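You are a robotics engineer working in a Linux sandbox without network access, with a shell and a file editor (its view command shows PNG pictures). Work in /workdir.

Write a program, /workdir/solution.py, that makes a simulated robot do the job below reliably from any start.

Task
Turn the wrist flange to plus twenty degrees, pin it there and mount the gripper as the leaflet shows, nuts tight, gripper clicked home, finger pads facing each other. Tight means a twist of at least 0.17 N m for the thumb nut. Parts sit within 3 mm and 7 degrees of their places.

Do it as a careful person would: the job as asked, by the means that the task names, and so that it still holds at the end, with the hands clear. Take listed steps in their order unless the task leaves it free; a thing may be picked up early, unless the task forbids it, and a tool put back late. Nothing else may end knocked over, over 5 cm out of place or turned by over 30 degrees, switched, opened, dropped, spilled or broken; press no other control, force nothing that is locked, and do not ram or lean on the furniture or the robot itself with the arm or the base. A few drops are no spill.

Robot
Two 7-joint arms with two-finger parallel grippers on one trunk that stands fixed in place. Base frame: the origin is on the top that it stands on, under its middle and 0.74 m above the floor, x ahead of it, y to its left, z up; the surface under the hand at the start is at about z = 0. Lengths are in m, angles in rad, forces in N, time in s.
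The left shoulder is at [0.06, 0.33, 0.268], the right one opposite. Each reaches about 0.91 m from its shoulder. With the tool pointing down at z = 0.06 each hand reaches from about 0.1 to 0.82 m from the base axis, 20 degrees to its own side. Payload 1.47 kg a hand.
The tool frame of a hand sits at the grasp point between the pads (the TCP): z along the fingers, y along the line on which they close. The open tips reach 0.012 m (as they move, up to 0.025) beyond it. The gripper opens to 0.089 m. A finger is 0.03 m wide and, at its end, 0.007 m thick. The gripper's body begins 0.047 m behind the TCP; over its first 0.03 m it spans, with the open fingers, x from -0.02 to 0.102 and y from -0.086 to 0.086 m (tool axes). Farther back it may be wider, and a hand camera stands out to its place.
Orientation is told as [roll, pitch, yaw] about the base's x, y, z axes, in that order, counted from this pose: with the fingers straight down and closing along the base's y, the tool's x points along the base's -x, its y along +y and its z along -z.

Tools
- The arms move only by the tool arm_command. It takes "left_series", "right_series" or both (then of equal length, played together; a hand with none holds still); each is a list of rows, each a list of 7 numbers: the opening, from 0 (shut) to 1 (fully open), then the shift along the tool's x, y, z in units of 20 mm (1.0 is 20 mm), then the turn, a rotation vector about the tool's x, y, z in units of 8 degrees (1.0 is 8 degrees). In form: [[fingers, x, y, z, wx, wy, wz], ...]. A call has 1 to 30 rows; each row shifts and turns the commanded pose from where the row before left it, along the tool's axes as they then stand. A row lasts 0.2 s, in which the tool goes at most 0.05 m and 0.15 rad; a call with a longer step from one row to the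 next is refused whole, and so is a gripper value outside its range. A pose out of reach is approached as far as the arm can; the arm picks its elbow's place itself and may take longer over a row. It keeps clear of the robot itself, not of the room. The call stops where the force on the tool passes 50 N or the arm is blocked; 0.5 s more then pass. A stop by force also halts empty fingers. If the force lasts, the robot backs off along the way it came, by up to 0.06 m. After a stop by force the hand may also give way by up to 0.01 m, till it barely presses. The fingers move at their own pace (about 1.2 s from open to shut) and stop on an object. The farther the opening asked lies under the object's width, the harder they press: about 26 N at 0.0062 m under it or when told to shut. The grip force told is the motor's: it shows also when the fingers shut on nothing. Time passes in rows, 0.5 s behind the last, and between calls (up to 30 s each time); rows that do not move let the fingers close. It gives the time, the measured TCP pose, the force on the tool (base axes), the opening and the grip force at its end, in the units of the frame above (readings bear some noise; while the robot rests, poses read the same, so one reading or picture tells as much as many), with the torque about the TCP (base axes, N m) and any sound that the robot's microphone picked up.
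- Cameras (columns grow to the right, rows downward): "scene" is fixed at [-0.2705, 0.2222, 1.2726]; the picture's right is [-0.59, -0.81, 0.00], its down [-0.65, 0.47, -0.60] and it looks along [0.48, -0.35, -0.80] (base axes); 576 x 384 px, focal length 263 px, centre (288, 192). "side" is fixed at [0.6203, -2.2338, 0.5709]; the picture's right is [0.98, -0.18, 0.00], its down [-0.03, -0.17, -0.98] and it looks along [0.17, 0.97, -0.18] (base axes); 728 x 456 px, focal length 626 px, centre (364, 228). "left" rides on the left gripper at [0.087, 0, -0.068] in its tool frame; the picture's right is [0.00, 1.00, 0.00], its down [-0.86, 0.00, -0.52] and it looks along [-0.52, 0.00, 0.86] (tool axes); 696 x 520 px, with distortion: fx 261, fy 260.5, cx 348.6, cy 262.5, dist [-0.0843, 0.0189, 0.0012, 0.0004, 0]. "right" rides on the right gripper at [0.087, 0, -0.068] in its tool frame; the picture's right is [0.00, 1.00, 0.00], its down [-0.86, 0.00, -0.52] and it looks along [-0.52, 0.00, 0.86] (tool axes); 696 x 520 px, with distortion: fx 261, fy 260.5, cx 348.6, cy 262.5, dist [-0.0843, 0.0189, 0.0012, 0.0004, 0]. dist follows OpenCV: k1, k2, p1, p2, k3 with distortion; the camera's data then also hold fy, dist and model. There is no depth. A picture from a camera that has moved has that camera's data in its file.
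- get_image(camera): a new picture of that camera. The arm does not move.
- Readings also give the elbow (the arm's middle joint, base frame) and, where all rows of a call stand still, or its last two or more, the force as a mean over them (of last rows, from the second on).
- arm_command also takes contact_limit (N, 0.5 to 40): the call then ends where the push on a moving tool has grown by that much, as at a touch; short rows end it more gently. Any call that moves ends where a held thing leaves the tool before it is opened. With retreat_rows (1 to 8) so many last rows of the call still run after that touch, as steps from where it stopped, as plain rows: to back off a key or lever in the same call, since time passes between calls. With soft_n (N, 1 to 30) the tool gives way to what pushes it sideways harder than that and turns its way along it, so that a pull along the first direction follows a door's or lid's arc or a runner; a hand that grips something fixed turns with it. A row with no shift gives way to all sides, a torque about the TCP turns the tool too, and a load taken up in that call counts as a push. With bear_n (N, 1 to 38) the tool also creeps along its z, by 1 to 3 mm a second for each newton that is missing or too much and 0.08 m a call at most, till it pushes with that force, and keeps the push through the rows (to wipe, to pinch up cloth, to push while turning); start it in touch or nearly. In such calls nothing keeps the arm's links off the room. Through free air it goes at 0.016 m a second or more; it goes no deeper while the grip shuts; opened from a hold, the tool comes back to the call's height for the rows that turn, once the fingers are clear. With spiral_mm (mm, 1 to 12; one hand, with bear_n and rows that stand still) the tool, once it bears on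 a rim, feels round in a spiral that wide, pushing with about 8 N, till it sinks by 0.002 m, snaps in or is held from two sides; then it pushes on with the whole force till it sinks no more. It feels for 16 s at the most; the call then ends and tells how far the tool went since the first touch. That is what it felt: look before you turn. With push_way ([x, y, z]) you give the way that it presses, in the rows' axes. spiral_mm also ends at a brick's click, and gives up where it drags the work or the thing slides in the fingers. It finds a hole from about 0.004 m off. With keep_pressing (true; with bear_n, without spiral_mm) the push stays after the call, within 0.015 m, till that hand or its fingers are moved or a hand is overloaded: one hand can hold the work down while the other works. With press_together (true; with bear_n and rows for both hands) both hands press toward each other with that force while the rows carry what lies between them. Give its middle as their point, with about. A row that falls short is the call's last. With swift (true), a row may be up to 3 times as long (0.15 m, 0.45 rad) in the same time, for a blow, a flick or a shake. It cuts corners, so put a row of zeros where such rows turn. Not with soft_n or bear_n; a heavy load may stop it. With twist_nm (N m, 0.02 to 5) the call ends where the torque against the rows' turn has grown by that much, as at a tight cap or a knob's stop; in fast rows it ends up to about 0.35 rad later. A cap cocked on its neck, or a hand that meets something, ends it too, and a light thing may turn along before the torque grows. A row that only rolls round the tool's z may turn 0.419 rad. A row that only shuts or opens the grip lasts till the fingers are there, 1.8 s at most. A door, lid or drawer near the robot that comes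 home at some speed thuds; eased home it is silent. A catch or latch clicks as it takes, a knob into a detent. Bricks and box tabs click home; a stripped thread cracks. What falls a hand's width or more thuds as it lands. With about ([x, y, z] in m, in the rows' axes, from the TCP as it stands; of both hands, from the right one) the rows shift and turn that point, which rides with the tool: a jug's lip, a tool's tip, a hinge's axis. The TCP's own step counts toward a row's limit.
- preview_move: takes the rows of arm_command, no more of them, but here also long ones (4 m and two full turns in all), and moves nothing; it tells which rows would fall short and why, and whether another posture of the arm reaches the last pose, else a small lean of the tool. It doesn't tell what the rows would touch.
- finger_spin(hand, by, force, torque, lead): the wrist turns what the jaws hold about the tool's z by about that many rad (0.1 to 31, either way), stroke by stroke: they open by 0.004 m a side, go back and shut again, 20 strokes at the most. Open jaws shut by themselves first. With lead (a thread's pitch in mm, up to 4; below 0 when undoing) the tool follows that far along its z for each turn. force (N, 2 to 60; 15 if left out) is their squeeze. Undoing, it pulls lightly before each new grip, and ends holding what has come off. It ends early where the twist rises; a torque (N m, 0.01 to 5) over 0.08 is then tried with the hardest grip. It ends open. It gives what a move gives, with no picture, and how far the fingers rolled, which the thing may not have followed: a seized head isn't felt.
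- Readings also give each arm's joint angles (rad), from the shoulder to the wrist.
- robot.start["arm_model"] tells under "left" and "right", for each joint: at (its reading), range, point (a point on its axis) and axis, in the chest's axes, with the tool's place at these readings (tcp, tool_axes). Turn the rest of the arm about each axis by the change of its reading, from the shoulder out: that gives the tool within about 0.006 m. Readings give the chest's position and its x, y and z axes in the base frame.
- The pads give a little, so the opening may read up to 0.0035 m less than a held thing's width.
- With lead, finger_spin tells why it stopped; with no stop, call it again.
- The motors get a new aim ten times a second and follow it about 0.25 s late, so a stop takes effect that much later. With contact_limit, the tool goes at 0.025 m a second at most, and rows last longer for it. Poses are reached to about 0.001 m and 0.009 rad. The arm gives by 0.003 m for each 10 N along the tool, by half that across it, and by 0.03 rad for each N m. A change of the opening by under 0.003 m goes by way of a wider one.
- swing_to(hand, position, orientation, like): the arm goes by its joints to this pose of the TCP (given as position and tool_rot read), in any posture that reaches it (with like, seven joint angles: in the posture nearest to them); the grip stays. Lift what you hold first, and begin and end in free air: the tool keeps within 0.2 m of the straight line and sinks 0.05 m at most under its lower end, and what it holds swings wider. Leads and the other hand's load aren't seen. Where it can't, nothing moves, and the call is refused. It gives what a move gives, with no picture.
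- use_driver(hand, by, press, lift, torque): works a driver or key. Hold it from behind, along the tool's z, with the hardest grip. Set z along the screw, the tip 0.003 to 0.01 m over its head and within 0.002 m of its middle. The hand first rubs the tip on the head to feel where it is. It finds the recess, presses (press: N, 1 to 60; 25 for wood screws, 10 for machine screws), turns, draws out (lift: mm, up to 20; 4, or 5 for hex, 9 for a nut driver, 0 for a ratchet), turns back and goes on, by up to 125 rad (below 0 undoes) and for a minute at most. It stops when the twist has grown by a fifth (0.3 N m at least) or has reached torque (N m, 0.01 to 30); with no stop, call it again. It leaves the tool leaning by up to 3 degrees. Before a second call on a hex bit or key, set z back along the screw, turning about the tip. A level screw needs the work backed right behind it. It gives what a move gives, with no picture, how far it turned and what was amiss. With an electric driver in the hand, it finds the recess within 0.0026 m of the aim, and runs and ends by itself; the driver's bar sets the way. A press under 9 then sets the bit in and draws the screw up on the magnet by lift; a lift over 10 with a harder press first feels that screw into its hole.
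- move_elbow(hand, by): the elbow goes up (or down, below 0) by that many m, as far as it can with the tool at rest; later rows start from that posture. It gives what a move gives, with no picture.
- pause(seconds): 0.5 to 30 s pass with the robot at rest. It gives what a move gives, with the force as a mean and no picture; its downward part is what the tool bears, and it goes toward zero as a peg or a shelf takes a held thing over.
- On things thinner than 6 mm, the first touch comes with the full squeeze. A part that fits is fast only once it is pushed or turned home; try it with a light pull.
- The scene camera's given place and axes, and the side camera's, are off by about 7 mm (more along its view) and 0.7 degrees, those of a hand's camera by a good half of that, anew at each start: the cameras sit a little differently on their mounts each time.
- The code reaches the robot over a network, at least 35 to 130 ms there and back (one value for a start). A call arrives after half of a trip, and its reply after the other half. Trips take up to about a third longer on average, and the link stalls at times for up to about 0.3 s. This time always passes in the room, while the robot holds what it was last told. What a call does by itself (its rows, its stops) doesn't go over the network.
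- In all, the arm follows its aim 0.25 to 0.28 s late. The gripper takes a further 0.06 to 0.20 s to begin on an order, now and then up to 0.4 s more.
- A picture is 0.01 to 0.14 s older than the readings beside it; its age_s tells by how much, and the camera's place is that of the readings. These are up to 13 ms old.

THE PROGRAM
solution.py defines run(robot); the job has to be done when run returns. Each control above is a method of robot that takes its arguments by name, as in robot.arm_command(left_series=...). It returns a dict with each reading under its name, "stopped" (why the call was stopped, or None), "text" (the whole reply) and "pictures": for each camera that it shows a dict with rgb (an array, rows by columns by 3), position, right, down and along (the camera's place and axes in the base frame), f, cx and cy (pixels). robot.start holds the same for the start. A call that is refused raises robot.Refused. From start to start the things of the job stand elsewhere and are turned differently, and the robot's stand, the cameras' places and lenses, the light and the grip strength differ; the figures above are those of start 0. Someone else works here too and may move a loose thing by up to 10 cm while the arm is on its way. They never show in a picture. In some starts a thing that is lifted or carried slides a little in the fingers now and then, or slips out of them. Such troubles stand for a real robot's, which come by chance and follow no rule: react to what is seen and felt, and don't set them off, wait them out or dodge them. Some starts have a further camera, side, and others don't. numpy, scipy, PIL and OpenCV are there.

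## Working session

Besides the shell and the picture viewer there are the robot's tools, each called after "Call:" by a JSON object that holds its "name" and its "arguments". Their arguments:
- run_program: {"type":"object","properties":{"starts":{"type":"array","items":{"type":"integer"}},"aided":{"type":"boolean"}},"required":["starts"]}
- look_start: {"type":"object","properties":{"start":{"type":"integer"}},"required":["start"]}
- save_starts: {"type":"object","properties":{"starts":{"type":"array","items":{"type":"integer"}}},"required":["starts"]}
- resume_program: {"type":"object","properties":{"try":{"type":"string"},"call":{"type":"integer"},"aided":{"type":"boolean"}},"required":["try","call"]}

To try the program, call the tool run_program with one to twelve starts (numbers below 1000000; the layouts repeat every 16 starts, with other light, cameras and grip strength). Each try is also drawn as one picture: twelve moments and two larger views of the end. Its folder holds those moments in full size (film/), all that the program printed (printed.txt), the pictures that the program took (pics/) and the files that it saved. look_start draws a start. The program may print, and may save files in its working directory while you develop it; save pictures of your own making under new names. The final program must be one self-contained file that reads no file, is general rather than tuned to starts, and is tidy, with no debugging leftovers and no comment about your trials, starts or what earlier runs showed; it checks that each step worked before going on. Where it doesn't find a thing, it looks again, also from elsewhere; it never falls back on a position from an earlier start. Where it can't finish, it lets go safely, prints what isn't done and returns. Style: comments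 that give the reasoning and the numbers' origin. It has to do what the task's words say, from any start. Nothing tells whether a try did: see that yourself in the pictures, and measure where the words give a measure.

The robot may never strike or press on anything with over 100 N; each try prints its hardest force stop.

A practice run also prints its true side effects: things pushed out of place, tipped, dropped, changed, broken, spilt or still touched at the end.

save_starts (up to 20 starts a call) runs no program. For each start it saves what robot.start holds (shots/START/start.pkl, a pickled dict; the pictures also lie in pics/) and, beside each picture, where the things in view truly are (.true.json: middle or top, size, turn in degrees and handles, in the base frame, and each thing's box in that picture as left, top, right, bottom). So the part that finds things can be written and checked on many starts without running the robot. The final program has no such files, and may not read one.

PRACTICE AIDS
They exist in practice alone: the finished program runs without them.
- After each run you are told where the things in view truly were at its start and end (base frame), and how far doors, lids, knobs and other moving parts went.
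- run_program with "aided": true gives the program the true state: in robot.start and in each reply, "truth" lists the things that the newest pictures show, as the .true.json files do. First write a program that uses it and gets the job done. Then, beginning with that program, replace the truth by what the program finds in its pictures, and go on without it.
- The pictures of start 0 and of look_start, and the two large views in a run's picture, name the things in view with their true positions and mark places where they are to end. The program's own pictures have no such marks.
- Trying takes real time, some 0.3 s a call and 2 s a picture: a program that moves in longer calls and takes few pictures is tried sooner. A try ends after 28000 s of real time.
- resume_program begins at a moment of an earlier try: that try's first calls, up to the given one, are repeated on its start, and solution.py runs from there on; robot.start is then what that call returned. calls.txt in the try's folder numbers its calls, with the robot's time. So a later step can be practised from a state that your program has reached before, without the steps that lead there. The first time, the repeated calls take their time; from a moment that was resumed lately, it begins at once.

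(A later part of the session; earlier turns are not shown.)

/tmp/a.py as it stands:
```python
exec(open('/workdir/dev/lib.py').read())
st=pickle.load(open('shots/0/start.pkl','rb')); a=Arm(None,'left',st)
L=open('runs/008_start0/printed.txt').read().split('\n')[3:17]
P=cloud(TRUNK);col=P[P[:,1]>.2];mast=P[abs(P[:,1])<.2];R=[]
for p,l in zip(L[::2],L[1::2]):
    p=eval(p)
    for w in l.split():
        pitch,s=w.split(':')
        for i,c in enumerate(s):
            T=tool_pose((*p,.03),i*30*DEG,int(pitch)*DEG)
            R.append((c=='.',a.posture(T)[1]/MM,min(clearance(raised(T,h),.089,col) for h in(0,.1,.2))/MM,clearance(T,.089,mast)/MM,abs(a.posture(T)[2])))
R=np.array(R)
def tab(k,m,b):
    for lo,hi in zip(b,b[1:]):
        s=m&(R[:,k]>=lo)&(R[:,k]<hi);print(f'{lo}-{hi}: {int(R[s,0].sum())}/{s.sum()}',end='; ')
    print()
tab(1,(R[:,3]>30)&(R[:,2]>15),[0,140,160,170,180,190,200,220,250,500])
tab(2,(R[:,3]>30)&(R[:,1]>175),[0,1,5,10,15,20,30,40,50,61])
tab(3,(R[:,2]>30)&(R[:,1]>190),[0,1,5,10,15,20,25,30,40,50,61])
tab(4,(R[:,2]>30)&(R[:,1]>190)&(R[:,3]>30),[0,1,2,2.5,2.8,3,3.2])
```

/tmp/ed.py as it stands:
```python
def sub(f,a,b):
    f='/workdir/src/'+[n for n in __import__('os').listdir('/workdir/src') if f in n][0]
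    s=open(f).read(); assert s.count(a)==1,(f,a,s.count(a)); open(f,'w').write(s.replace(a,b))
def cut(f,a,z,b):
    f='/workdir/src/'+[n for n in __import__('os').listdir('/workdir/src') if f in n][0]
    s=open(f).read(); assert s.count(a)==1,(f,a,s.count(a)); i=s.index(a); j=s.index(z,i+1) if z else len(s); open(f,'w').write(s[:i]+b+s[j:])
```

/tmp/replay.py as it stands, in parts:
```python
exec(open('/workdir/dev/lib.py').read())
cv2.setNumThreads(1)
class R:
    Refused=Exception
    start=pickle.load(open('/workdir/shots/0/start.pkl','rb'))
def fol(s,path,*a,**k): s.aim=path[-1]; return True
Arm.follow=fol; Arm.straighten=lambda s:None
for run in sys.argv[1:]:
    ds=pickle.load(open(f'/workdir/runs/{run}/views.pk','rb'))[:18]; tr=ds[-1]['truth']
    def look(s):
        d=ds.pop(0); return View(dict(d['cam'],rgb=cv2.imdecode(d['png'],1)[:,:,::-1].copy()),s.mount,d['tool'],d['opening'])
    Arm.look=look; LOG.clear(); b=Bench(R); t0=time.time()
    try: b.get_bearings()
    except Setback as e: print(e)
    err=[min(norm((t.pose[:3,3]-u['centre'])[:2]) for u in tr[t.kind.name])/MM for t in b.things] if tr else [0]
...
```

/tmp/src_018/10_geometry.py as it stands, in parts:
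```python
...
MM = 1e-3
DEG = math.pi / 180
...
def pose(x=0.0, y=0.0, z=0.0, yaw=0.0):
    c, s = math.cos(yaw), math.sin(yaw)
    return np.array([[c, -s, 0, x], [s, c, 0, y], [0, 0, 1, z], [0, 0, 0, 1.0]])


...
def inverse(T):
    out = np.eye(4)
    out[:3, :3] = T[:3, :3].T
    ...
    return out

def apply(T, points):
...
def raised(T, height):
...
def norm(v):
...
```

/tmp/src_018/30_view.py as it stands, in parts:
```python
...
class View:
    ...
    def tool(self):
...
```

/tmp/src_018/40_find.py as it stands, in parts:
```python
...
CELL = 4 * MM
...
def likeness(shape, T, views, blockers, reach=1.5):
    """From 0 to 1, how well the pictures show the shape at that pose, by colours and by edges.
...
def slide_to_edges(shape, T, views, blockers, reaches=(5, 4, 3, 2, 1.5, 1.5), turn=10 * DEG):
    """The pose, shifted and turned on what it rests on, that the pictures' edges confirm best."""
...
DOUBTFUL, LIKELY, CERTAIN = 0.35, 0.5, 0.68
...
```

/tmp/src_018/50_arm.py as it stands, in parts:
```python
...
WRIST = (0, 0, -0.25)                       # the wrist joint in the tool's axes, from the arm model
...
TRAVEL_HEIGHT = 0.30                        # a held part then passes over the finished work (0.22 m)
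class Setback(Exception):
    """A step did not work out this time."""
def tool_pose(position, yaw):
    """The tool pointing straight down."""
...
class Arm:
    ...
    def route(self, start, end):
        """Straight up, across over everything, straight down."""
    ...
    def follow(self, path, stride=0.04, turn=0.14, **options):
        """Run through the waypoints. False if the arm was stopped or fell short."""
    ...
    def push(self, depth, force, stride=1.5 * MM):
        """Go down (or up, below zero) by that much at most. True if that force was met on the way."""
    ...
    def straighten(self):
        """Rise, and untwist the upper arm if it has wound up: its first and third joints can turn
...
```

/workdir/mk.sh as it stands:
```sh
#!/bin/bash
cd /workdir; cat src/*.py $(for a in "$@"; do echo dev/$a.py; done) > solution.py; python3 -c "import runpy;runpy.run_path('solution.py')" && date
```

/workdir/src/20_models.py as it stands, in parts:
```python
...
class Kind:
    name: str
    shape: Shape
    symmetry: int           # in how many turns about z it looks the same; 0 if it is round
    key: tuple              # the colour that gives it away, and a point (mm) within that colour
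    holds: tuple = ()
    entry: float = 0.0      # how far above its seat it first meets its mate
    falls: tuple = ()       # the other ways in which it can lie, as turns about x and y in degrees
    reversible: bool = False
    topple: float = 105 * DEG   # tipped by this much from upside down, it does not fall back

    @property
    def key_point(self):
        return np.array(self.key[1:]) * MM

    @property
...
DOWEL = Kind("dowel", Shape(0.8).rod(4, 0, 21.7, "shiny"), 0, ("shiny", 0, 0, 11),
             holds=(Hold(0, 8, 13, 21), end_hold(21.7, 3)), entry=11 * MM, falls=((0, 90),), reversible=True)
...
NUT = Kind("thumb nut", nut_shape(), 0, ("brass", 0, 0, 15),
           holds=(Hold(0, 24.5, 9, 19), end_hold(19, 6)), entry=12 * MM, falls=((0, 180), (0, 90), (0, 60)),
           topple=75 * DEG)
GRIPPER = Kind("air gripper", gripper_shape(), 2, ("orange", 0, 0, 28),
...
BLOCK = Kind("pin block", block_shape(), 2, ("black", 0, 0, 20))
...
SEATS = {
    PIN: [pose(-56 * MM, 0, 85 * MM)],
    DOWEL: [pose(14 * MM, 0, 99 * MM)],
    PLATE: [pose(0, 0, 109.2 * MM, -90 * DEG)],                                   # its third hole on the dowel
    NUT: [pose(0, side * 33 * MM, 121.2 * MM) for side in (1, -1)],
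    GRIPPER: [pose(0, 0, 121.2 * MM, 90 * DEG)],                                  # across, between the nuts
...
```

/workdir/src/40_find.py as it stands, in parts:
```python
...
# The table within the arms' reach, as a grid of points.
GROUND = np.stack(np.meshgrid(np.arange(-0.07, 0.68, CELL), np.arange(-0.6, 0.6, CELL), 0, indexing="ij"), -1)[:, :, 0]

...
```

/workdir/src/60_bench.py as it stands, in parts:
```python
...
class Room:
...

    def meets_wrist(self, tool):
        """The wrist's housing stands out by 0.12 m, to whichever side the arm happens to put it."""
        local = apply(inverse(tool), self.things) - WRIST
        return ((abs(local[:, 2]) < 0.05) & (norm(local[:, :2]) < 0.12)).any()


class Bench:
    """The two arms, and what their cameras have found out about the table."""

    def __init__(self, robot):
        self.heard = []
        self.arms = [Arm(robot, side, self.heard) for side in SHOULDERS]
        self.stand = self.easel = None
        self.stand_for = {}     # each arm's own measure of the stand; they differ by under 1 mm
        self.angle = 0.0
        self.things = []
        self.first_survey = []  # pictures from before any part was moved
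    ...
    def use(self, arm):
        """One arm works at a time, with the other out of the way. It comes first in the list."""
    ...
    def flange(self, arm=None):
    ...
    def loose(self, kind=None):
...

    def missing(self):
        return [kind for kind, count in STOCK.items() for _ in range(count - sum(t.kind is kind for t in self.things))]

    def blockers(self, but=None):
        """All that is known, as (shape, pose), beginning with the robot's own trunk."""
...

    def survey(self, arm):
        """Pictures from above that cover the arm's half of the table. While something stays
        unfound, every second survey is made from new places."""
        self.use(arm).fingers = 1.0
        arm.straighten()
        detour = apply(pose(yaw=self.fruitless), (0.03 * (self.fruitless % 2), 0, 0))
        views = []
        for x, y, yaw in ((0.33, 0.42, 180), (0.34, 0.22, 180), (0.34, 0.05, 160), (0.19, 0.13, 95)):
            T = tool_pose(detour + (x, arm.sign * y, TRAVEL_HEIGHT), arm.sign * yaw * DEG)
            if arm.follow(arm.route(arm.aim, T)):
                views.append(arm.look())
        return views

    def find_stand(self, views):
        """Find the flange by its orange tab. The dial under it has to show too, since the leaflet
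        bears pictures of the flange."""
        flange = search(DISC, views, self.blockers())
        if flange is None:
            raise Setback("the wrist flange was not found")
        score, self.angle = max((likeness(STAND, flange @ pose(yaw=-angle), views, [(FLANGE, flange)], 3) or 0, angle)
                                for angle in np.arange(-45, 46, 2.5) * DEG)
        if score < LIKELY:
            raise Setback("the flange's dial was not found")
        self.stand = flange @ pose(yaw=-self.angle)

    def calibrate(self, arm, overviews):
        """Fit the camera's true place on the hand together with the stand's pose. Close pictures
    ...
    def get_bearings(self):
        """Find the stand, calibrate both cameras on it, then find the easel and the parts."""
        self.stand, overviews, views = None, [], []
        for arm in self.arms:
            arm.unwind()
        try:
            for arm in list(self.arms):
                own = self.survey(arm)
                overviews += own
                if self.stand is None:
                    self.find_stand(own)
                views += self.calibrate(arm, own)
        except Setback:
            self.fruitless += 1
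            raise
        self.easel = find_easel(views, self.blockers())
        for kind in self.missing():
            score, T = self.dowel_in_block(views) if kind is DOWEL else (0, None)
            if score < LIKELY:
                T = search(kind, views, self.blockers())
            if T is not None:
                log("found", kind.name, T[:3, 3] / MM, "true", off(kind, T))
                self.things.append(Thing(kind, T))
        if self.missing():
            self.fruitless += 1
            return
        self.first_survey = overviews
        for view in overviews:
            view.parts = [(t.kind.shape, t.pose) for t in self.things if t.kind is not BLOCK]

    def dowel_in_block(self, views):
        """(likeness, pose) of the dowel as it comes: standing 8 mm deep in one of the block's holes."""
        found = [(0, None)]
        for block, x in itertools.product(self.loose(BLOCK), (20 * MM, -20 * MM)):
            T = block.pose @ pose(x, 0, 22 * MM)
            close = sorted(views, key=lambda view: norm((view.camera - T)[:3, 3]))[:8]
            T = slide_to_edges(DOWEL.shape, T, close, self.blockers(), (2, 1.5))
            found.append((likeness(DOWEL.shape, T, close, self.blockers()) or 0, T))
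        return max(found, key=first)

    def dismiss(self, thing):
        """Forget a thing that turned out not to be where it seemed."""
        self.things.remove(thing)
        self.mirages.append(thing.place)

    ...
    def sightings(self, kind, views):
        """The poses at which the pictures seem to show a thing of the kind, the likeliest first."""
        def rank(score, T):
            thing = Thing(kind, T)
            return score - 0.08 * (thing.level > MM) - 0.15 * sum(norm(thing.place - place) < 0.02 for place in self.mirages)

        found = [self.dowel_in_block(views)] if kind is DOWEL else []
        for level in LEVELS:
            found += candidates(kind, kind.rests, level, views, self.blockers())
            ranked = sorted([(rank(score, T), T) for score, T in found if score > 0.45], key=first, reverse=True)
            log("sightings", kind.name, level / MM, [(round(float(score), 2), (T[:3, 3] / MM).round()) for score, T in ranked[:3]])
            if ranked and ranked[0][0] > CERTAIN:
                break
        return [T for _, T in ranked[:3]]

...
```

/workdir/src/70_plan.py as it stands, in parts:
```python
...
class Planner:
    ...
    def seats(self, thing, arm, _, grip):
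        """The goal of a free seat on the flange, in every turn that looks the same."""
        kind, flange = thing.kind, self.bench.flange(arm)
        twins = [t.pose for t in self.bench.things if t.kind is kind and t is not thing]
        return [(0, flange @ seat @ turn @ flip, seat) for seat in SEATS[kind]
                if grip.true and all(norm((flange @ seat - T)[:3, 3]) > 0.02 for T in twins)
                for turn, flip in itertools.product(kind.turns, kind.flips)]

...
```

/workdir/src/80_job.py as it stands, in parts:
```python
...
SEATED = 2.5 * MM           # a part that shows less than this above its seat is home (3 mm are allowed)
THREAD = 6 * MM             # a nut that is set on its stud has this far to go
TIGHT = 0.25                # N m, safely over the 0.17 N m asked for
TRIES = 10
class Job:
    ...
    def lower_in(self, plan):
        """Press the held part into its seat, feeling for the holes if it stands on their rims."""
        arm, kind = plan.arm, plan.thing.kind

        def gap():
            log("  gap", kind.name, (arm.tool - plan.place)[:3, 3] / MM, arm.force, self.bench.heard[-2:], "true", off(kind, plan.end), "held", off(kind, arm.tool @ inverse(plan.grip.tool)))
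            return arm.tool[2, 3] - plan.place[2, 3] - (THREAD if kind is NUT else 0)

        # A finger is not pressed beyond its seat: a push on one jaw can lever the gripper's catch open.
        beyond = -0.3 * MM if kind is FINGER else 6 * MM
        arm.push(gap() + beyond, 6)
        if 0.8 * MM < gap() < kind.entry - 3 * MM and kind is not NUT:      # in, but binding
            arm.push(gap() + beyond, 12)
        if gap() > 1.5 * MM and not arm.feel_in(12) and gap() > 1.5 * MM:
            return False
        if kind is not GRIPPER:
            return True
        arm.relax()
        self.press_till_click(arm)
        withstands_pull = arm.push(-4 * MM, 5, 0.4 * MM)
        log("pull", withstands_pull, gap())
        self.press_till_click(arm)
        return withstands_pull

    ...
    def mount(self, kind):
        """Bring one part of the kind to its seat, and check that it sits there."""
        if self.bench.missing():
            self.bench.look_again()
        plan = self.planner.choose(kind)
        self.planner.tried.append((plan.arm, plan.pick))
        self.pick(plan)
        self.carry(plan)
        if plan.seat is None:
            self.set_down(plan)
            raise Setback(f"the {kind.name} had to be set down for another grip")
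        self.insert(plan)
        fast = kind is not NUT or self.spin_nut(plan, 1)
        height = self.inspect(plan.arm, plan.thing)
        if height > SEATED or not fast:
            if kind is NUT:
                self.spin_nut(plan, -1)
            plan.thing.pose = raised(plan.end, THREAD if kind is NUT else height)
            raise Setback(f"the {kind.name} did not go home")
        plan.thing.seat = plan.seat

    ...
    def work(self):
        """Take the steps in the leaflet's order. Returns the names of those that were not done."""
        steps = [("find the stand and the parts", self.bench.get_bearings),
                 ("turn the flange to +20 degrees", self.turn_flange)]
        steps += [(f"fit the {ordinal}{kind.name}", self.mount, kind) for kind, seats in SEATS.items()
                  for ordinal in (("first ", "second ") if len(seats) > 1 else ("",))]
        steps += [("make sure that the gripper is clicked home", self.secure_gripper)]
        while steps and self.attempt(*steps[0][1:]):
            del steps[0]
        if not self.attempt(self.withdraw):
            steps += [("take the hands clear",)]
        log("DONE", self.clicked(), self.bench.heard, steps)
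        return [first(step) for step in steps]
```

```bash
cd /workdir && sed -n '/^\[380 /,/^\[394 /p' runs/020_start2/log.txt | cut -c1-230; grep -h 'gap thumb' runs/020_start{0,1,3,5}/log.txt | uniq | cut -c1-170 | sed "s/\['.*'\]//" | head -24
```

```text
[380 871s v108] gripped 24.5 24.5 [-0.7 -0.9  0.3] [ 0.03 -0.18  0.2 ] [ 0.83 -0.35 -0.    2.62 -0.    0.88  0.01]
[381 871s v109] in hand  [ 2.9 -2.5  6.5] y0 t0
[384 875s v110] in hand  [ 2.3 -3.1  6.2] y0 t0 [ 0.83 -0.41 -0.01  2.53 -0.    1.02 -0.13]
[386 877s v110]   gap thumb nut [-0.38  0.01 17.9 ] [ 0.4 -0.7 -0.5] ['thud'] true [ 2.  -2.8 24.3] y0 t0 held [ 2.3 -2.8  6.4] y0 t0
[387 880s v110]   gap thumb nut [0.12 0.11 5.7 ] [-1.   0.2  0.5] ['thud'] true [ 2.  -2.8 12.3] y0 t0 held [ 1.8 -2.9  6.6] y0 t0
[387 880s v110]   gap thumb nut [0.12 0.11 5.7 ] [-1.   0.2  0.5] ['thud'] true [ 2.  -2.8 12.3] y0 t0 held [ 1.8 -2.9  6.6] y0 t0
[388 881s v110]    > arm_command heard: thud
[393 888s v110]    > finger_spin fingers rolled: 0.0 | strokes: 0 | stopped: the jaws are shut, and hold nothing
[393 888s v110] spin [-0.09  0.28 13.68] 0.0 0.0 true [-23.   62.2  -0.7] y0 t0
[401 900s v112] angle 20.14 [0.02 0.  ] 0.86 true [20.4]
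[401 900s v112] inspect thumb nut [-0.86  1.49 -3.59] 0.0 0.05 true [-23.   62.2  -0.7] y0 t0
[401 900s v112] SETBACK the thumb nut does not show where it was put [ 1.1  -0.4  -0.27  2.55 -0.12  0.98 -1.9 ]
[419 930s v120] confirm air gripper [-0.04 -0.03] -0.02 0.75 true [0.1 0.8 0.2] y-1 t0
[419 930s v120] confirm pin block [-0.05 -0.18] -0.07 0.86 true [-0.1 -0.5  0. ] y-0 t0
[419 930s v120] confirm gripper finger [-0.75 -0.1 ] -2.9 0.74 true [0.2 1.  0. ] y-3 t0
[419 930s v120] confirm gripper finger [ 0.8  -0.13] -0.02 0.77 true [-0.5  0.6  0. ] y-4 t0
[419 930s v120] sightings thumb nut 0.0 []
[419 930s v120] sightings thumb nut 8.0 []
[419 930s v120] sightings thumb nut 30.0 []
[419 930s v120] sightings thumb nut 95.0 []
[419 930s v120] sightings thumb nut 110.0 []
[419 930s v120] sightings thumb nut 121.0 []
[419 930s v120] SETBACK the thumb nut was not found [ 0.61 -0.88  0.24  2.5   0.19  1.5  -0.72]
[436 963s v128] confirm air gripper [0.14 0.05] 0.01 0.76 true [-0.   0.8  0.2] y-1 t0
[436 963s v128] confirm pin block [ 0.06 -0.04] 0.02 0.86 true [-0.2 -0.5  0. ] y-0 t0
[436 963s v128] confirm gripper finger [ 0.88 -0.02] 2.89 0.74 true [-0.7  1.   0. ] y-6 t0
[436 963s v128] confirm gripper finger [0.09 0.09] 0.26 0.76 true [-0.6  0.5  0. ] y-4 t0
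[436 963s v128] sightings thumb nut 0.0 []
[436 963s v128] sightings thumb nut 8.0 []
[436 963s v128] sightings thumb nut 30.0 []
[436 963s v128] sightings thumb nut 95.0 []
[436 963s v128] sightings thumb nut 110.0 []
[436 963s v128] sightings thumb nut 121.0 []
[436 963s v128] SETBACK the thumb nut was not found [ 0.76 -0.9   0.07  2.53  0.06  1.5  -0.69]
[453 996s v136] confirm air gripper [-0.34 -0.02] 0.09 0.75 true [0.3 0.8 0.2] y-1 t0
[453 996s v136] confirm pin block [0.08 0.3 ] -0.0 0.84 true [-0.3 -0.8  0. ] y-0 t0
[453 996s v136] confirm gripper finger [-0.84 -0.  ] -2.72 0.74 true [0.1 1.1 0. ] y-3 t0
[453 996s v136] confirm gripper finger [-0.7   0.26] -1.88 0.76 true [0.1 0.3 0. ] y-2 t0
[453 996s v136] sightings thumb nut 0.0 []
[453 996s v136] sightings thumb nut 8.0 []
[453 996s v136] sightings thumb nut 30.0 []
[453 996s v136] sightings thumb nut 95.0 []
[453 996s v136] sightings thumb nut 110.0 []
[453 996s v136] sightings thumb nut 121.0 []
[453 996s v136] SETBACK the thumb nut was not found [ 0.57 -0.89  0.27  2.5   0.21  1.51 -0.75]
[470 1028s v144] confirm air gripper [ 0.19 -0.03] 0.17 0.75 true [0.1 0.8 0.2] y-1 t0
[470 1028s v144] confirm pin block [ 0.06 -0.08] 0.1 0.81 true [-0.3 -0.7  0. ] y-0 t0
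[470 1028s v144] confirm gripper finger [-0.17  0.99] -4.37 0.73 true [0.2 0.1 0. ] y2 t0
[470 1028s v144] confirm gripper finger [ 0.44 -0.06] -0.07 0.75 true [-0.3  0.3  0. ] y-2 t0
[470 1028s v144] sightings thumb nut 0.0 [(0.5, array([ 556., -597.,    7.]))]
[470 1028s v144] sightings thumb nut 8.0 [(0.5, array([ 556., -597.,    7.])), (0.38, array([320., 162.,  20.]))]
[470 1028s v144] sightings thumb nut 30.0 [(0.5, array([ 556., -597.,    7.])), (0.38, array([320., 162.,  20.]))]
[470 1028s v144] sightings thumb nut 95.0 [(0.5, array([ 556., -597.,    7.])), (0.38, array([320., 162.,  20.]))]
[470 1028s v144] sightings thumb nut 110.0 [(0.5, array([ 556., -597.,    7.])), (0.38, array([320., 162.,  20.]))]
[470 1028s v144] sightings thumb nut 121.0 [(0.5, array([ 556., -597.,    7.])), (0.38, array([320., 162.,  20.]))]
[472 1042s v144] preview every row is in reach
[475 1046s v145] preview every row is in reach
[478 1052s v146] preview every row is in reach
[480 1058s v147] examine thumb nut [0.2, 0.16, 0.33, 0.28] [ 525.83 -619.74   12.1 ] [-1.  0.  0.] true [190.5 279.4  -2.1] y0 t89
[483 1066s v147] preview every row is in reach
[487 1074s v148] preview every row is in reach
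[490 1080s v149] preview every row is in reach
[492 1085s v150] examine thumb nut [0.26, 0.17, 0.35, 0.26, 0.24, 0, 0.33, 0.3, 0.18, 0.16] [319.34 142.99  20.1 ] [-1.  0.  0.] true [-60.8  -2.  109.9] y0 t0
[492 1085s v150] SETBACK the thumb nut was not found [-0.15 -0.56  0.65  2.6   0.39  1.04  1.58]
[510 1114s v158] confirm air gripper [-0.11  0.14] -0.13 0.76 true [0.3 0.7 0.2] y-1 t0
[510 1114s v158] confirm pin block [-0.09 -0.  ] -0.13 0.86 true [-0.2 -0.7  0. ] y-0 t0
[510 1114s v158] confirm gripper finger [ 0.43 -0.68] 4.53 0.75 true [-0.1  0.8  0. ] y-3 t0
[510 1114s v158] confirm gripper finger [ 0.03 -0.02] 1.25 0.76 true [-0.3  0.4  0. ] y-3 t0
[510 1114s v158] sightings thumb nut 0.0 []
[510 1114s v158] sightings thumb nut 8.0 []
[510 1114s v158] sightings thumb nut 30.0 []
[510 1114s v158] sightings thumb nut 95.0 []
[510 1114s v158] sightings thumb nut 110.0 []
[510 1114s v158] sightings thumb nut 121.0 []
[510 1114s v158] SETBACK the thumb nut was not found [ 0.35 -0.95  0.4   2.49  0.32  1.56 -0.9 ]
[527 1146s v166] confirm air gripper [ 0.01 -0.07] -0.18 0.76 true [0.3 0.7 0.2] y-1 t0
[527 1146s v166] confirm pin block [-0.33 -0.15] 0.09 0.85 true [ 0.1 -0.6  0. ] y-0 t0
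[527 1146s v166] confirm gripper finger [-0.1 -0. ] 0.09 0.74 true [-0.   0.8  0. ] y-3 t0
[527 1146s v166] confirm gripper finger [-0.04 -0.13] -0.9 0.78 true [-0.3  0.5  0. ] y-2 t0
[527 1146s v166] sightings thumb nut 0.0 [(0.49, array([ 583., -596.,    7.]))]
[527 1146s v166] sightings thumb nut 8.0 [(0.49, array([ 583., -596.,    7.]))]
[527 1146s v166] sightings thumb nut 30.0 [(0.49, array([ 583., -596.,    7.]))]
[527 1146s v166] sightings thumb nut 95.0 [(0.49, array([ 583., -596.,    7.]))]
[527 1146s v166] sightings thumb nut 110.0 [(0.49, array([ 583., -596.,    7.]))]
[527 1146s v166] sightings thumb nut 121.0 [(0.49, array([ 583., -596.,    7.]))]
[529 1161s v166] preview every row is in reach
[532 1165s v167] preview every row is in reach
[535 1171s v168] preview every row is in reach
[537 1177s v169] examine thumb nut [0.17, 0.17, 0.28, 0.25, 0.18] [ 553.97 -619.97   12.1 ] [-1.  0.  0.] true [163.3 279.5  -2.1] y0 t89
[537 1177s v169] SETBACK the thumb nut was not found [-0.78  0.56  0.35  1.77 -0.25  0.85 -1.74]
[555 1208s v177] confirm air gripper [-0.04  0.24] 0.12 0.76 true [0.3 0.5 0.2] y-1 t0
[555 1208s v177] confirm pin block [0.09 0.13] -0.1 0.84 true [-0.  -0.7  0. ] y-0 t0
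[555 1208s v177] confirm gripper finger [-0.03  0.29] -1.07 0.75 true [-0.   0.5  0. ] y-2 t0
[555 1208s v177] confirm gripper finger [-0.    0.39] -0.14 0.75 true [-0.3  0.1  0. ] y-2 t0
[555 1208s v177] sightings thumb nut 0.0 []
[555 1208s v177] sightings thumb nut 8.0 []
[555 1208s v177] sightings thumb nut 30.0 []
[555 1208s v177] sightings thumb nut 95.0 []
[555 1208s v177] sightings thumb nut 110.0 []
[555 1208s v177] sightings thumb nut 121.0 []
[555 1208s v177] SETBACK the thumb nut was not found [ 0.63 -0.89  0.24  2.51  0.19  1.5  -0.72]
[556 1217s v177] DONE False ['thud', 'thud'] [('fit the second thumb nut', <bound method Job.mount of <<run_path>.Job object at 0x7f1b49152660>>, Kind(name='thumb nut', shape=<<run_path>.Shape object at 0x7f1b4912fc50>, symmetry=0
[556 1217s v177] real 2330.87 cpu 141.36
[303 567s v82]   gap thumb nut [ 0.58  0.33 18.4 ] [-0.6 -0.2 -0.5]  true [ 0.8  0.3 18.3] y0 t0 held [ 0.3  0.1 -0.1] y0 t0
[304 569s v82]   gap thumb nut [ 0.18 -0.37 10.  ] [-1.2  0.6  0.1]  true [ 0.8 -0.7 10.3] y0 t1 held [ 0.7 -0.2  0.3] y0 t1
[343 839s v88]   gap thumb nut [-0.57  0.71 17.3 ] [-0.4 -0.3  0.6]  true [-0.2  0.7 17.3] y0 t0 held [0.3 0.1 0. ] y0 t0
[344 841s v88]   gap thumb nut [-0.17 -0.19  5.8 ] [0.7 0.3 0.8]  true [-0.2 -0.3  6.3] y0 t0 held [-0.2 -0.   0.5] y0 t0
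[280 531s v83]   gap thumb nut [-0.34 -0.32 18.3 ] [-0.2  0.  -1.4]  true [ 0.  -2.1 18.3] y0 t0 held [ 0.4 -1.8  0. ] y0 t0
[281 533s v83]   gap thumb nut [ 0.86  0.48 10.4 ] [-0.4  0.8 -1. ]  true [ 1.  -0.1 10.3] y0 t3 held [ 0.2 -0.6 -0.1] y0 t3
[347 816s v95]   gap thumb nut [-0.66 -0.01 19.13] [ 0.9 -0.4 -0.2]  true [ 0.2  1.9 14.3] y0 t4 held [ 0.9  2.  -4.8] y0 t4
[348 817s v95]   gap thumb nut [ 0.64  0.39 16.33] [-0.4  0.   0.1]  true [ 1.2  1.9 12.3] y0 t4 held [ 0.5  1.6 -4. ] y0 t4
[187 334s v55]   gap thumb nut [-0.84  0.16 18.4 ] [-0.5  0.1 -1. ]  true [-0.5  0.8 18.3] y0 t0 held [ 0.3  0.6 -0.1] y0 t0
[188 336s v55]   gap thumb nut [-0.14 -0.34  5.8 ] [-0.2  0.1 -0.4]  true [-0.5 -0.2  6.3] y0 t0 held [-0.4  0.2  0.5] y0 t0
[232 558s v63]   gap thumb nut [ 0.38  0.28 18.4 ] [-0.2 -0.5  0.5]  true [ 0.5  1.  18.3] y0 t0 held [ 0.1  0.7 -0.1] y0 t0
[233 561s v63]   gap thumb nut [ 0.48 -0.32  6.2 ] [-0.5 -0.4 -0.2]  true [ 0.5 -0.   6.3] y0 t0 held [0.  0.3 0.1] y0 t0
[289 540s v86]   gap thumb nut [-0.44  0.53 18.1 ] [ 0.2 -0.2 -1.3]  true [ 0.2 -0.6 18.3] y0 t0 held [ 0.6 -1.3  0.2] y0 t0
[290 543s v86]   gap thumb nut [-1.14  1.13  6.1 ] [-0.2  0.3  0.8]  true [-0.8  0.4  6.3] y0 t0 held [ 0.3 -0.9  0.2] y0 t0
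[326 751s v92]   gap thumb nut [ 0.47 -0.18 17.21] [ 0.6 -1.  -0.6]  true [ 0.8 -0.9 16.3] y0 t2 held [ 0.4 -0.8 -0.9] y0 t2
[327 753s v92]   gap thumb nut [ 0.47  0.62 11.01] [0.2 1.4 0.1]  true [-0.2  0.1 10.3] y0 t2 held [-0.6 -0.6 -0.7] y0 t2
```

```bash
cd /workdir && python3 - <<'E'
exec(open('/tmp/ed.py').read())
cut('bench','    def meets_wrist','\n\nclass Bench','''    def meets_wrist(self, tool):
        """The wrist's housing, 0.09 m thick, sits 0.076 m off the tool's axis, on whichever side
        the arm happens to put it."""
        local = apply(inverse(tool), self.things) - WRIST
        return (apply(tool, WRIST)[2] < 0.045 + 0.076 * norm(tool[:2, 2])
                or ((abs(local[:, 2]) < 0.05) & (norm(local[:, :2]) < 0.12)).any())
''')
sub('job','''        arm.push(gap() + beyond, 6)
''','''        arm.push(gap() + beyond, 6)
        if gap() < -5.5 * MM:
            raise Setback(f"the {kind.name} met nothing at its seat")
''')
sub('bench','''    def missing(self):''','''    def free_seats(self, kind):
        return [seat for seat in SEATS.get(kind, []) if all(t.seat is not seat for t in self.things)]

    def missing(self):''')
cut('bench','    def survey(self','    def find_stand','''    def survey(self, arm):
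        """Pictures from above that cover the arm's half of the table. While something stays
        unfound, they take in the table's far end, and every second set is made from new places."""
        self.use(arm).fingers = 1.0
        arm.straighten()
        stops = [(0.33, 0.42, 0, 180), (0.34, 0.22, 0, 180), (0.34, 0.05, 0, 160), (0.19, 0.13, 0, 95)]
        if self.fruitless:
            stops = [(0.57, 0.18, 0.04, 170), (0.58, 0.42, 0.04, 180)] + stops      # well above the easel
        detour = apply(pose(yaw=self.fruitless), (0.03 * (self.fruitless % 2), 0, 0))
        views = []
        for x, y, higher, yaw in stops:
            T = tool_pose(detour + (x, arm.sign * y, TRAVEL_HEIGHT + higher), arm.sign * yaw * DEG)
            if arm.follow(arm.route(arm.aim, T)):
                views.append(arm.look())
        return views

''')
cut('bench','    def dowel_in_block','    def dismiss','''    def in_holes(self, kind, views):
        """(likeness, pose) of a part in the likeliest of the places made for it: a free seat, or,
        as the dowel comes, 8 mm deep in one of the block's holes."""
        places = [raised(self.flange() @ seat, kind.thread) for seat in self.free_seats(kind) if self.first_survey]
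        if kind is DOWEL:
            places += [block.pose @ pose(x * MM, 0, 22 * MM) for block in self.loose(BLOCK) for x in (20, -20)]
        found = [(0, None)]
        for T in places:
            close = sorted(views, key=lambda view: norm((view.camera - T)[:3, 3]))[:8]
            T = slide_to_edges(kind.shape, T, close, self.blockers(), (2, 1.5))
            found.append((likeness(kind.shape, T, close, self.blockers()) or 0, T))
        return max(found, key=first)

''')
sub('bench','self.dowel_in_block(views) if kind is DOWEL else (0, None)','self.in_holes(kind, views)')
sub('bench','[self.dowel_in_block(views)] if kind is DOWEL else []','[self.in_holes(kind, views)]')
sub('bench','''        if score < LIKELY:
            self.dismiss(thing)
        thing.pose = T
        return score >= LIKELY
''','''        # From this near, a part shows with 0.65 or more. Less will do once a search has failed.
        if score < max(LIKELY, 0.62 - 0.06 * self.fruitless):
            self.dismiss(thing)
            return False
        thing.pose = T
        return True
''')
sub('find','np.arange(-0.07, 0.68, CELL)','np.arange(-0.07, 0.76, CELL)')
sub('models','''    falls: tuple = ()''','''    thread: float = 0.0     # how far above its seat it rests before it is screwed down
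    falls: tuple = ()''')
sub('models',"entry=12 * MM, falls=((0, 180), (0, 90), (0, 60)),\n           topple=75 * DEG)","entry=12 * MM, thread=6 * MM,\n           falls=((0, 180), (0, 90), (0, 60)), topple=75 * DEG)")
sub('job',"THREAD = 6 * MM             # a nut that is set on its stud has this far to go\n","")
sub('job',"(THREAD if kind is NUT else 0)","kind.thread")
sub('job',"THREAD if kind is NUT else height","kind.thread or height")
sub('plan','''        twins = [t.pose for t in self.bench.things if t.kind is kind and t is not thing]
''','''        twins = [t.pose for t in self.bench.things if t.kind is kind and t is not thing]     # mounted or not
''')
sub('job','self.bench.heard, steps)','self.bench.heard, len(steps))')
E
grep -n THREAD src/*; python3 /tmp/replay.py 018_start1 020_start8 && ./mk.sh debug
```

```text
018_start1 missing [] maxerr 1.8 25s [] [0.61, 0.17, 0, 0]
020_start8 missing [] maxerr 2.3 23s [] [0.67, 0.21, 0.16, 0]
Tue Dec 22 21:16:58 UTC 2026
```

Call:
{"name": "run_program", "arguments": {"starts": [32,33,40,42,44,50,51,53,54,62]}}

```text
start 32: the program ran to its end; ended at 835 s after 274 calls; force stops 0; side effects: none; picture: runs/021_start32/film.png
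truly, at the start (base frame, m): index pin middle [0.337, 0.138, 0.024], turned -129.0 degrees; dowel middle [0.27, 0.165, 0.033], turned -109.0 degrees; adapter plate middle [0.095, 0.183, 0.011], turned -6.0 degrees; gripper finger middle [0.193, 0.107, 0.024], turned -105.0 degrees; gripper finger middle [0.318, -0.193, 0.024], turned -137.0 degrees; thumb nut middle [0.371, 0.025, 0.01], turned -166.0 degrees; thumb nut middle [0.209, -0.111, 0.01], turned 178.0 degrees; air gripper middle [0.378, -0.239, 0.03], turned 79.0 degrees; wrist flange middle [0.277, 0.01, 0.102], turned to -0.0 degrees (shut -45.0, open 45.0); leaflet middle [0.507, 0.078, 0.133], turned -93.0 degrees; pin block middle [0.276, 0.183, 0.015], turned -109.0 degrees
truly, at the end (base frame, m): index pin middle [0.228, -0.01, 0.109], turned -144.0 degrees; adapter plate middle [0.28, 0.01, 0.12], turned -69.0 degrees; gripper finger middle [0.294, 0.015, 0.195], turned 111.0 degrees; gripper finger middle [0.265, 0.004, 0.195], turned -70.0 degrees; thumb nut middle [0.292, -0.021, 0.13], turned 130.0 degrees; thumb nut middle [0.268, 0.041, 0.13], turned -107.0 degrees; air gripper middle [0.28, 0.01, 0.151], turned 110.0 degrees
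truly, parts that move: wrist flange turns from -45 (shut) to 45 (open) degrees: -0 at the start, -0 to 20.7 on the way, 20.6 at the end
Setback: the left arm was stopped on its way.
The gripper is mounted.

start 33: the program ran to its end; ended at 970 s after 294 calls; force stops 0; side effects: none; picture: runs/021_start33/film.png
truly, at the start (base frame, m): index pin middle [0.342, -0.041, 0.024], turned -143.0 degrees; dowel middle [0.265, 0.218, 0.033], turned -96.0 degrees; adapter plate middle [0.37, 0.226, 0.011], turned 168.0 degrees; gripper finger middle [0.34, -0.254, 0.024], turned -37.0 degrees; gripper finger middle [0.099, -0.058, 0.024], turned 134.0 degrees; thumb nut middle [0.359, -0.132, 0.01], turned 79.0 degrees; thumb nut middle [0.099, 0.015, 0.01], turned 83.0 degrees; air gripper middle [0.233, -0.079, 0.03], turned -99.0 degrees; pin block middle [0.268, 0.238, 0.015], turned -96.0 degrees; wrist flange middle [0.227, 0.06, 0.102], turned to -0.0 degrees (shut -45.0, open 45.0); leaflet middle [0.546, 0.019, 0.133], turned -90.0 degrees
truly, at the end (base frame, m): index pin middle [0.177, 0.041, 0.109], turned -174.0 degrees; adapter plate middle [0.23, 0.06, 0.12], turned -70.0 degrees; gripper finger middle [0.215, 0.055, 0.195], turned -70.0 degrees; gripper finger middle [0.245, 0.066, 0.195], turned 113.0 degrees; thumb nut middle [0.241, 0.029, 0.13], turned 103.0 degrees; thumb nut middle [0.219, 0.091, 0.13], turned -176.0 degrees; air gripper middle [0.23, 0.06, 0.151], turned -70.0 degrees
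truly, parts that move: wrist flange turns from -45 (shut) to 45 (open) degrees: -0 at the start, -0.7 to 20.7 on the way, 19.7 at the end
Setback: the gripper finger had to be set down for another grip.
The gripper is mounted.

start 40: the program ran to its end; ended at 823 s after 267 calls; force stops 0; side effects: none; picture: runs/021_start40/film.png
truly, at the start (base frame, m): index pin middle [0.326, -0.014, 0.024], turned -152.0 degrees; dowel middle [0.151, 0.167, 0.033], turned -70.0 degrees; adapter plate middle [0.296, 0.238, 0.011], turned -8.0 degrees; gripper finger middle [0.206, -0.293, 0.024], turned 165.0 degrees; gripper finger middle [0.258, -0.205, 0.024], turned 59.0 degrees; thumb nut middle [0.348, -0.064, 0.01], turned -92.0 degrees; thumb nut middle [0.12, 0.017, 0.01], turned -120.0 degrees; air gripper middle [0.018, -0.16, 0.03], turned 55.0 degrees; leaflet middle [0.543, 0.103, 0.133], turned -90.0 degrees; wrist flange middle [0.227, 0.01, 0.102], turned to -0.0 degrees (shut -45.0, open 45.0); pin block middle [0.145, 0.186, 0.015], turned -70.0 degrees
truly, at the end (base frame, m): index pin middle [0.177, -0.009, 0.109], turned 180.0 degrees; dowel middle [0.243, 0.015, 0.11], turned -4.0 degrees; adapter plate middle [0.23, 0.009, 0.12], turned -70.0 degrees; gripper finger middle [0.215, 0.004, 0.195], turned -70.0 degrees; gripper finger middle [0.245, 0.015, 0.195], turned 110.0 degrees; thumb nut middle [0.241, -0.021, 0.13], turned -46.0 degrees; thumb nut middle [0.219, 0.041, 0.13], turned 3.0 degrees; air gripper middle [0.23, 0.009, 0.151], turned 110.0 degrees
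truly, parts that move: wrist flange turns from -45 (shut) to 45 (open) degrees: -0 at the start, -0.4 to 20.6 on the way, 20 at the end
The gripper is mounted.

start 42: the program ran to its end; ended at 816 s after 265 calls; force stops 0; side effects: none; picture: runs/021_start42/film.png
truly, at the start (base frame, m): index pin middle [0.471, 0.174, 0.024], turned -70.0 degrees; adapter plate middle [0.315, 0.173, 0.011], turned 77.0 degrees; gripper finger middle [0.29, -0.406, 0.024], turned -64.0 degrees; gripper finger middle [0.368, -0.122, 0.024], turned 10.0 degrees; thumb nut middle [0.391, 0.075, 0.01], turned -23.0 degrees; thumb nut middle [0.106, 0.006, 0.01], turned 93.0 degrees; air gripper middle [0.446, 0.044, 0.03], turned -174.0 degrees; wrist flange middle [0.277, 0.01, 0.102], turned to -0.0 degrees (shut -45.0, open 45.0); leaflet middle [0.612, 0.125, 0.133], turned -91.0 degrees; pin block middle [0.125, 0.112, 0.015], turned -91.0 degrees
truly, at the end (base frame, m): index pin middle [0.227, -0.009, 0.109], turned -74.0 degrees; adapter plate middle [0.281, 0.01, 0.12], turned -70.0 degrees; gripper finger middle [0.266, 0.004, 0.195], turned -71.0 degrees; gripper finger middle [0.296, 0.015, 0.195], turned 110.0 degrees; thumb nut middle [0.269, 0.041, 0.13], turned -83.0 degrees; thumb nut middle [0.291, -0.021, 0.13], turned 150.0 degrees; air gripper middle [0.281, 0.01, 0.151], turned 110.0 degrees
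truly, parts that move: wrist flange turns from -45 (shut) to 45 (open) degrees: -0 at the start, -0.1 to 20.6 on the way, 19.8 at the end
The gripper is mounted.

start 44: the program ran to its end; ended at 1051 s after 424 calls; force stops 0; side effects: none; picture: runs/021_start44/film.png
truly, at the start (base frame, m): index pin middle [0.142, 0.04, 0.024], turned 70.0 degrees; dowel middle [0.286, 0.131, 0.033], turned -63.0 degrees; adapter plate middle [0.171, 0.3, 0.011], turned -87.0 degrees; gripper finger middle [0.236, -0.155, 0.024], turned 107.0 degrees; gripper finger middle [0.17, -0.297, 0.024], turned -129.0 degrees; thumb nut middle [0.227, -0.357, 0.01], turned 108.0 degrees; thumb nut middle [0.306, -0.26, 0.01], turned -68.0 degrees; air gripper middle [0.419, -0.133, 0.03], turned 101.0 degrees; wrist flange middle [0.277, 0.01, 0.102], turned to -0.0 degrees (shut -45.0, open 45.0); pin block middle [0.277, 0.149, 0.015], turned -63.0 degrees; leaflet middle [0.576, 0.097, 0.133], turned -93.0 degrees
truly, at the end (base frame, m): index pin middle [0.227, -0.009, 0.109], turned -18.0 degrees; adapter plate middle [0.28, 0.01, 0.12], turned -70.0 degrees; gripper finger middle [0.295, 0.015, 0.195], turned 110.0 degrees; gripper finger middle [0.265, 0.004, 0.195], turned -69.0 degrees; thumb nut middle [0.269, 0.041, 0.13], turned -156.0 degrees; thumb nut middle [0.291, -0.021, 0.13], turned -8.0 degrees; air gripper middle [0.28, 0.01, 0.151], turned 110.0 degrees
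truly, parts that move: wrist flange turns from -45 (shut) to 45 (open) degrees: -0 at the start, -0 to 20.5 on the way, 20 at the end
Setback: the adapter plate is stuck where it is.
Setback: the left arm was stopped on its way.
Setback: the left arm was stopped on its way.
Setback: the adapter plate is stuck where it is.
Setback: the left arm was stopped on its way.
Setback: the adapter plate had to be set down for another grip.
Setback: the right arm was stopped on its way.
Setback: the right arm was stopped on its way.
The gripper is mounted.

start 50: the program ran to its end; ended at 1032 s after 345 calls; force stops 0; side effects: none; picture: runs/021_start50/film.png
truly, at the start (base frame, m): index pin middle [0.278, -0.03, 0.024], turned -15.0 degrees; dowel middle [0.344, 0.259, 0.033], turned -119.0 degrees; adapter plate middle [0.425, 0.123, 0.011], turned 116.0 degrees; gripper finger middle [0.201, -0.156, 0.024], turned -41.0 degrees; gripper finger middle [0.216, -0.044, 0.024], turned 11.0 degrees; thumb nut middle [0.295, -0.183, 0.01], turned 71.0 degrees; thumb nut middle [0.22, 0.005, 0.01], turned 136.0 degrees; air gripper middle [0.268, -0.275, 0.03], turned -64.0 degrees; wrist flange middle [0.277, 0.11, 0.102], turned to -0.0 degrees (shut -45.0, open 45.0); leaflet middle [0.595, 0.148, 0.133], turned -90.0 degrees; pin block middle [0.353, 0.276, 0.015], turned -119.0 degrees
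truly, at the end (base frame, m): index pin middle [0.227, 0.091, 0.109], turned -25.0 degrees; adapter plate middle [0.28, 0.11, 0.12], turned -70.0 degrees; gripper finger middle [0.265, 0.104, 0.195], turned -69.0 degrees; gripper finger middle [0.294, 0.115, 0.195], turned 110.0 degrees; thumb nut middle [0.291, 0.079, 0.13], turned 108.0 degrees; thumb nut middle [0.269, 0.141, 0.13], turned 150.0 degrees; air gripper middle [0.28, 0.11, 0.151], turned -70.0 degrees
truly, parts that move: wrist flange turns from -45 (shut) to 45 (open) degrees: -0 at the start, -0.8 to 20.8 on the way, 19.9 at the end
Setback: the adapter plate has moved.
Setback: the right arm was stopped on its way.
The gripper is mounted.

start 51: the program ran to its end; ended at 1006 s after 346 calls; force stops 0; side effects: none; picture: runs/021_start51/film.png
truly, at the start (base frame, m): index pin middle [0.135, 0.218, 0.024], turned -48.0 degrees; dowel middle [0.306, 0.167, 0.033], turned -105.0 degrees; adapter plate middle [0.086, 0.082, 0.011], turned -74.0 degrees; gripper finger middle [0.168, -0.238, 0.024], turned 173.0 degrees; gripper finger middle [0.391, -0.202, 0.024], turned 167.0 degrees; thumb nut middle [0.325, -0.056, 0.01], turned 167.0 degrees; thumb nut middle [0.118, -0.209, 0.01], turned -132.0 degrees; air gripper middle [0.252, -0.225, 0.03], turned -173.0 degrees; leaflet middle [0.531, 0.143, 0.133], turned -99.0 degrees; wrist flange middle [0.227, 0.01, 0.102], turned to -0.0 degrees (shut -45.0, open 45.0); pin block middle [0.311, 0.186, 0.015], turned -105.0 degrees
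truly, at the end (base frame, m): index pin middle [0.177, -0.009, 0.109], turned -113.0 degrees; adapter plate middle [0.23, 0.011, 0.12], turned -70.0 degrees; gripper finger middle [0.215, 0.005, 0.195], turned -69.0 degrees; gripper finger middle [0.245, 0.016, 0.195], turned 111.0 degrees; thumb nut middle [0.242, -0.021, 0.13], turned -119.0 degrees; thumb nut middle [0.218, 0.041, 0.13], turned -132.0 degrees; air gripper middle [0.23, 0.011, 0.151], turned -69.0 degrees
truly, parts that move: wrist flange turns from -45 (shut) to 45 (open) degrees: -0 at the start, -0 to 20.7 on the way, 20.5 at the end
Setback: the right arm was stopped on its way.
Setback: the right arm was stopped on its way.
The gripper is mounted.

start 53: the program ran to its end; ended at 804 s after 265 calls; force stops 0; side effects: none; picture: runs/021_start53/film.png
truly, at the start (base frame, m): index pin middle [0.368, 0.178, 0.024], turned 86.0 degrees; dowel middle [0.271, 0.183, 0.033], turned -96.0 degrees; adapter plate middle [0.34, 0.317, 0.011], turned 94.0 degrees; gripper finger middle [0.27, -0.199, 0.024], turned 169.0 degrees; gripper finger middle [0.402, -0.113, 0.024], turned 164.0 degrees; air gripper middle [0.362, 0.059, 0.03], turned -61.0 degrees; leaflet middle [0.546, 0.096, 0.133], turned -92.0 degrees; wrist flange middle [0.227, 0.06, 0.102], turned to -0.0 degrees (shut -45.0, open 45.0); pin block middle [0.274, 0.203, 0.015], turned -96.0 degrees
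truly, at the end (base frame, m): index pin middle [0.177, 0.041, 0.109], turned 45.0 degrees; adapter plate middle [0.231, 0.06, 0.12], turned -71.0 degrees; gripper finger middle [0.245, 0.065, 0.195], turned 110.0 degrees; gripper finger middle [0.216, 0.055, 0.195], turned -70.0 degrees; thumb nut middle [0.241, 0.029, 0.13], turned 72.0 degrees; thumb nut middle [0.219, 0.091, 0.13], turned -82.0 degrees; air gripper middle [0.231, 0.06, 0.151], turned -71.0 degrees
truly, parts that move: wrist flange turns from -45 (shut) to 45 (open) degrees: -0 at the start, -0 to 20.8 on the way, 19.5 at the end
The gripper is mounted.

start 54: the program ran to its end; ended at 769 s after 263 calls; force stops 0; side effects: none; picture: runs/021_start54/film.png
truly, at the start (base frame, m): index pin middle [0.376, 0.074, 0.024], turned -63.0 degrees; dowel middle [0.304, 0.257, 0.033], turned -56.0 degrees; adapter plate middle [0.305, -0.047, 0.011], turned -128.0 degrees; gripper finger middle [0.45, -0.071, 0.024], turned 120.0 degrees; gripper finger middle [0.204, -0.039, 0.024], turned -77.0 degrees; thumb nut middle [0.436, 0.271, 0.01], turned -89.0 degrees; thumb nut middle [0.111, -0.084, 0.01], turned 109.0 degrees; air gripper middle [0.412, 0.196, 0.03], turned 147.0 degrees; wrist flange middle [0.277, 0.11, 0.102], turned to -0.0 degrees (shut -45.0, open 45.0); pin block middle [0.293, 0.273, 0.015], turned -56.0 degrees; leaflet middle [0.592, 0.161, 0.133], turned -86.0 degrees
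truly, at the end (base frame, m): index pin middle [0.227, 0.091, 0.109], turned -85.0 degrees; adapter plate middle [0.281, 0.11, 0.12], turned -70.0 degrees; gripper finger middle [0.295, 0.116, 0.195], turned 109.0 degrees; gripper finger middle [0.266, 0.105, 0.195], turned -70.0 degrees; thumb nut middle [0.291, 0.079, 0.13], turned 132.0 degrees; thumb nut middle [0.269, 0.141, 0.13], turned 126.0 degrees; air gripper middle [0.281, 0.11, 0.151], turned 110.0 degrees
truly, parts that move: wrist flange turns from -45 (shut) to 45 (open) degrees: -0 at the start, -0 to 20.4 on the way, 19.8 at the end
The gripper is mounted.

start 62: the program ran to its end; ended at 800 s after 266 calls; force stops 0; side effects: none; picture: runs/021_start62/film.png
truly, at the start (base frame, m): index pin middle [0.081, 0.066, 0.024], turned 106.0 degrees; dowel middle [0.228, 0.11, 0.033], turned -91.0 degrees; adapter plate middle [0.244, 0.234, 0.011], turned 38.0 degrees; gripper finger middle [0.34, -0.188, 0.024], turned 99.0 degrees; gripper finger middle [0.331, -0.115, 0.024], turned 147.0 degrees; thumb nut middle [0.33, -0.024, 0.01], turned 92.0 degrees; thumb nut middle [0.265, -0.351, 0.01], turned -68.0 degrees; air gripper middle [0.314, -0.276, 0.03], turned 45.0 degrees; leaflet middle [0.528, 0.018, 0.133], turned -92.0 degrees; wrist flange middle [0.227, -0.04, 0.102], turned to -0.0 degrees (shut -45.0, open 45.0); pin block middle [0.229, 0.13, 0.015], turned -91.0 degrees
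truly, at the end (base frame, m): index pin middle [0.177, -0.059, 0.109], turned 96.0 degrees; dowel middle [0.243, -0.035, 0.11], turned -118.0 degrees; adapter plate middle [0.23, -0.039, 0.12], turned -70.0 degrees; gripper finger middle [0.245, -0.034, 0.195], turned 110.0 degrees; gripper finger middle [0.216, -0.045, 0.195], turned -69.0 degrees; thumb nut middle [0.219, -0.009, 0.13], turned 36.0 degrees; thumb nut middle [0.241, -0.071, 0.13], turned -6.0 degrees; air gripper middle [0.23, -0.039, 0.151], turned 111.0 degrees
truly, parts that move: wrist flange turns from -45 (shut) to 45 (open) degrees: -0 at the start, -1.3 to 20.2 on the way, 20.2 at the end
The gripper is mounted.
```

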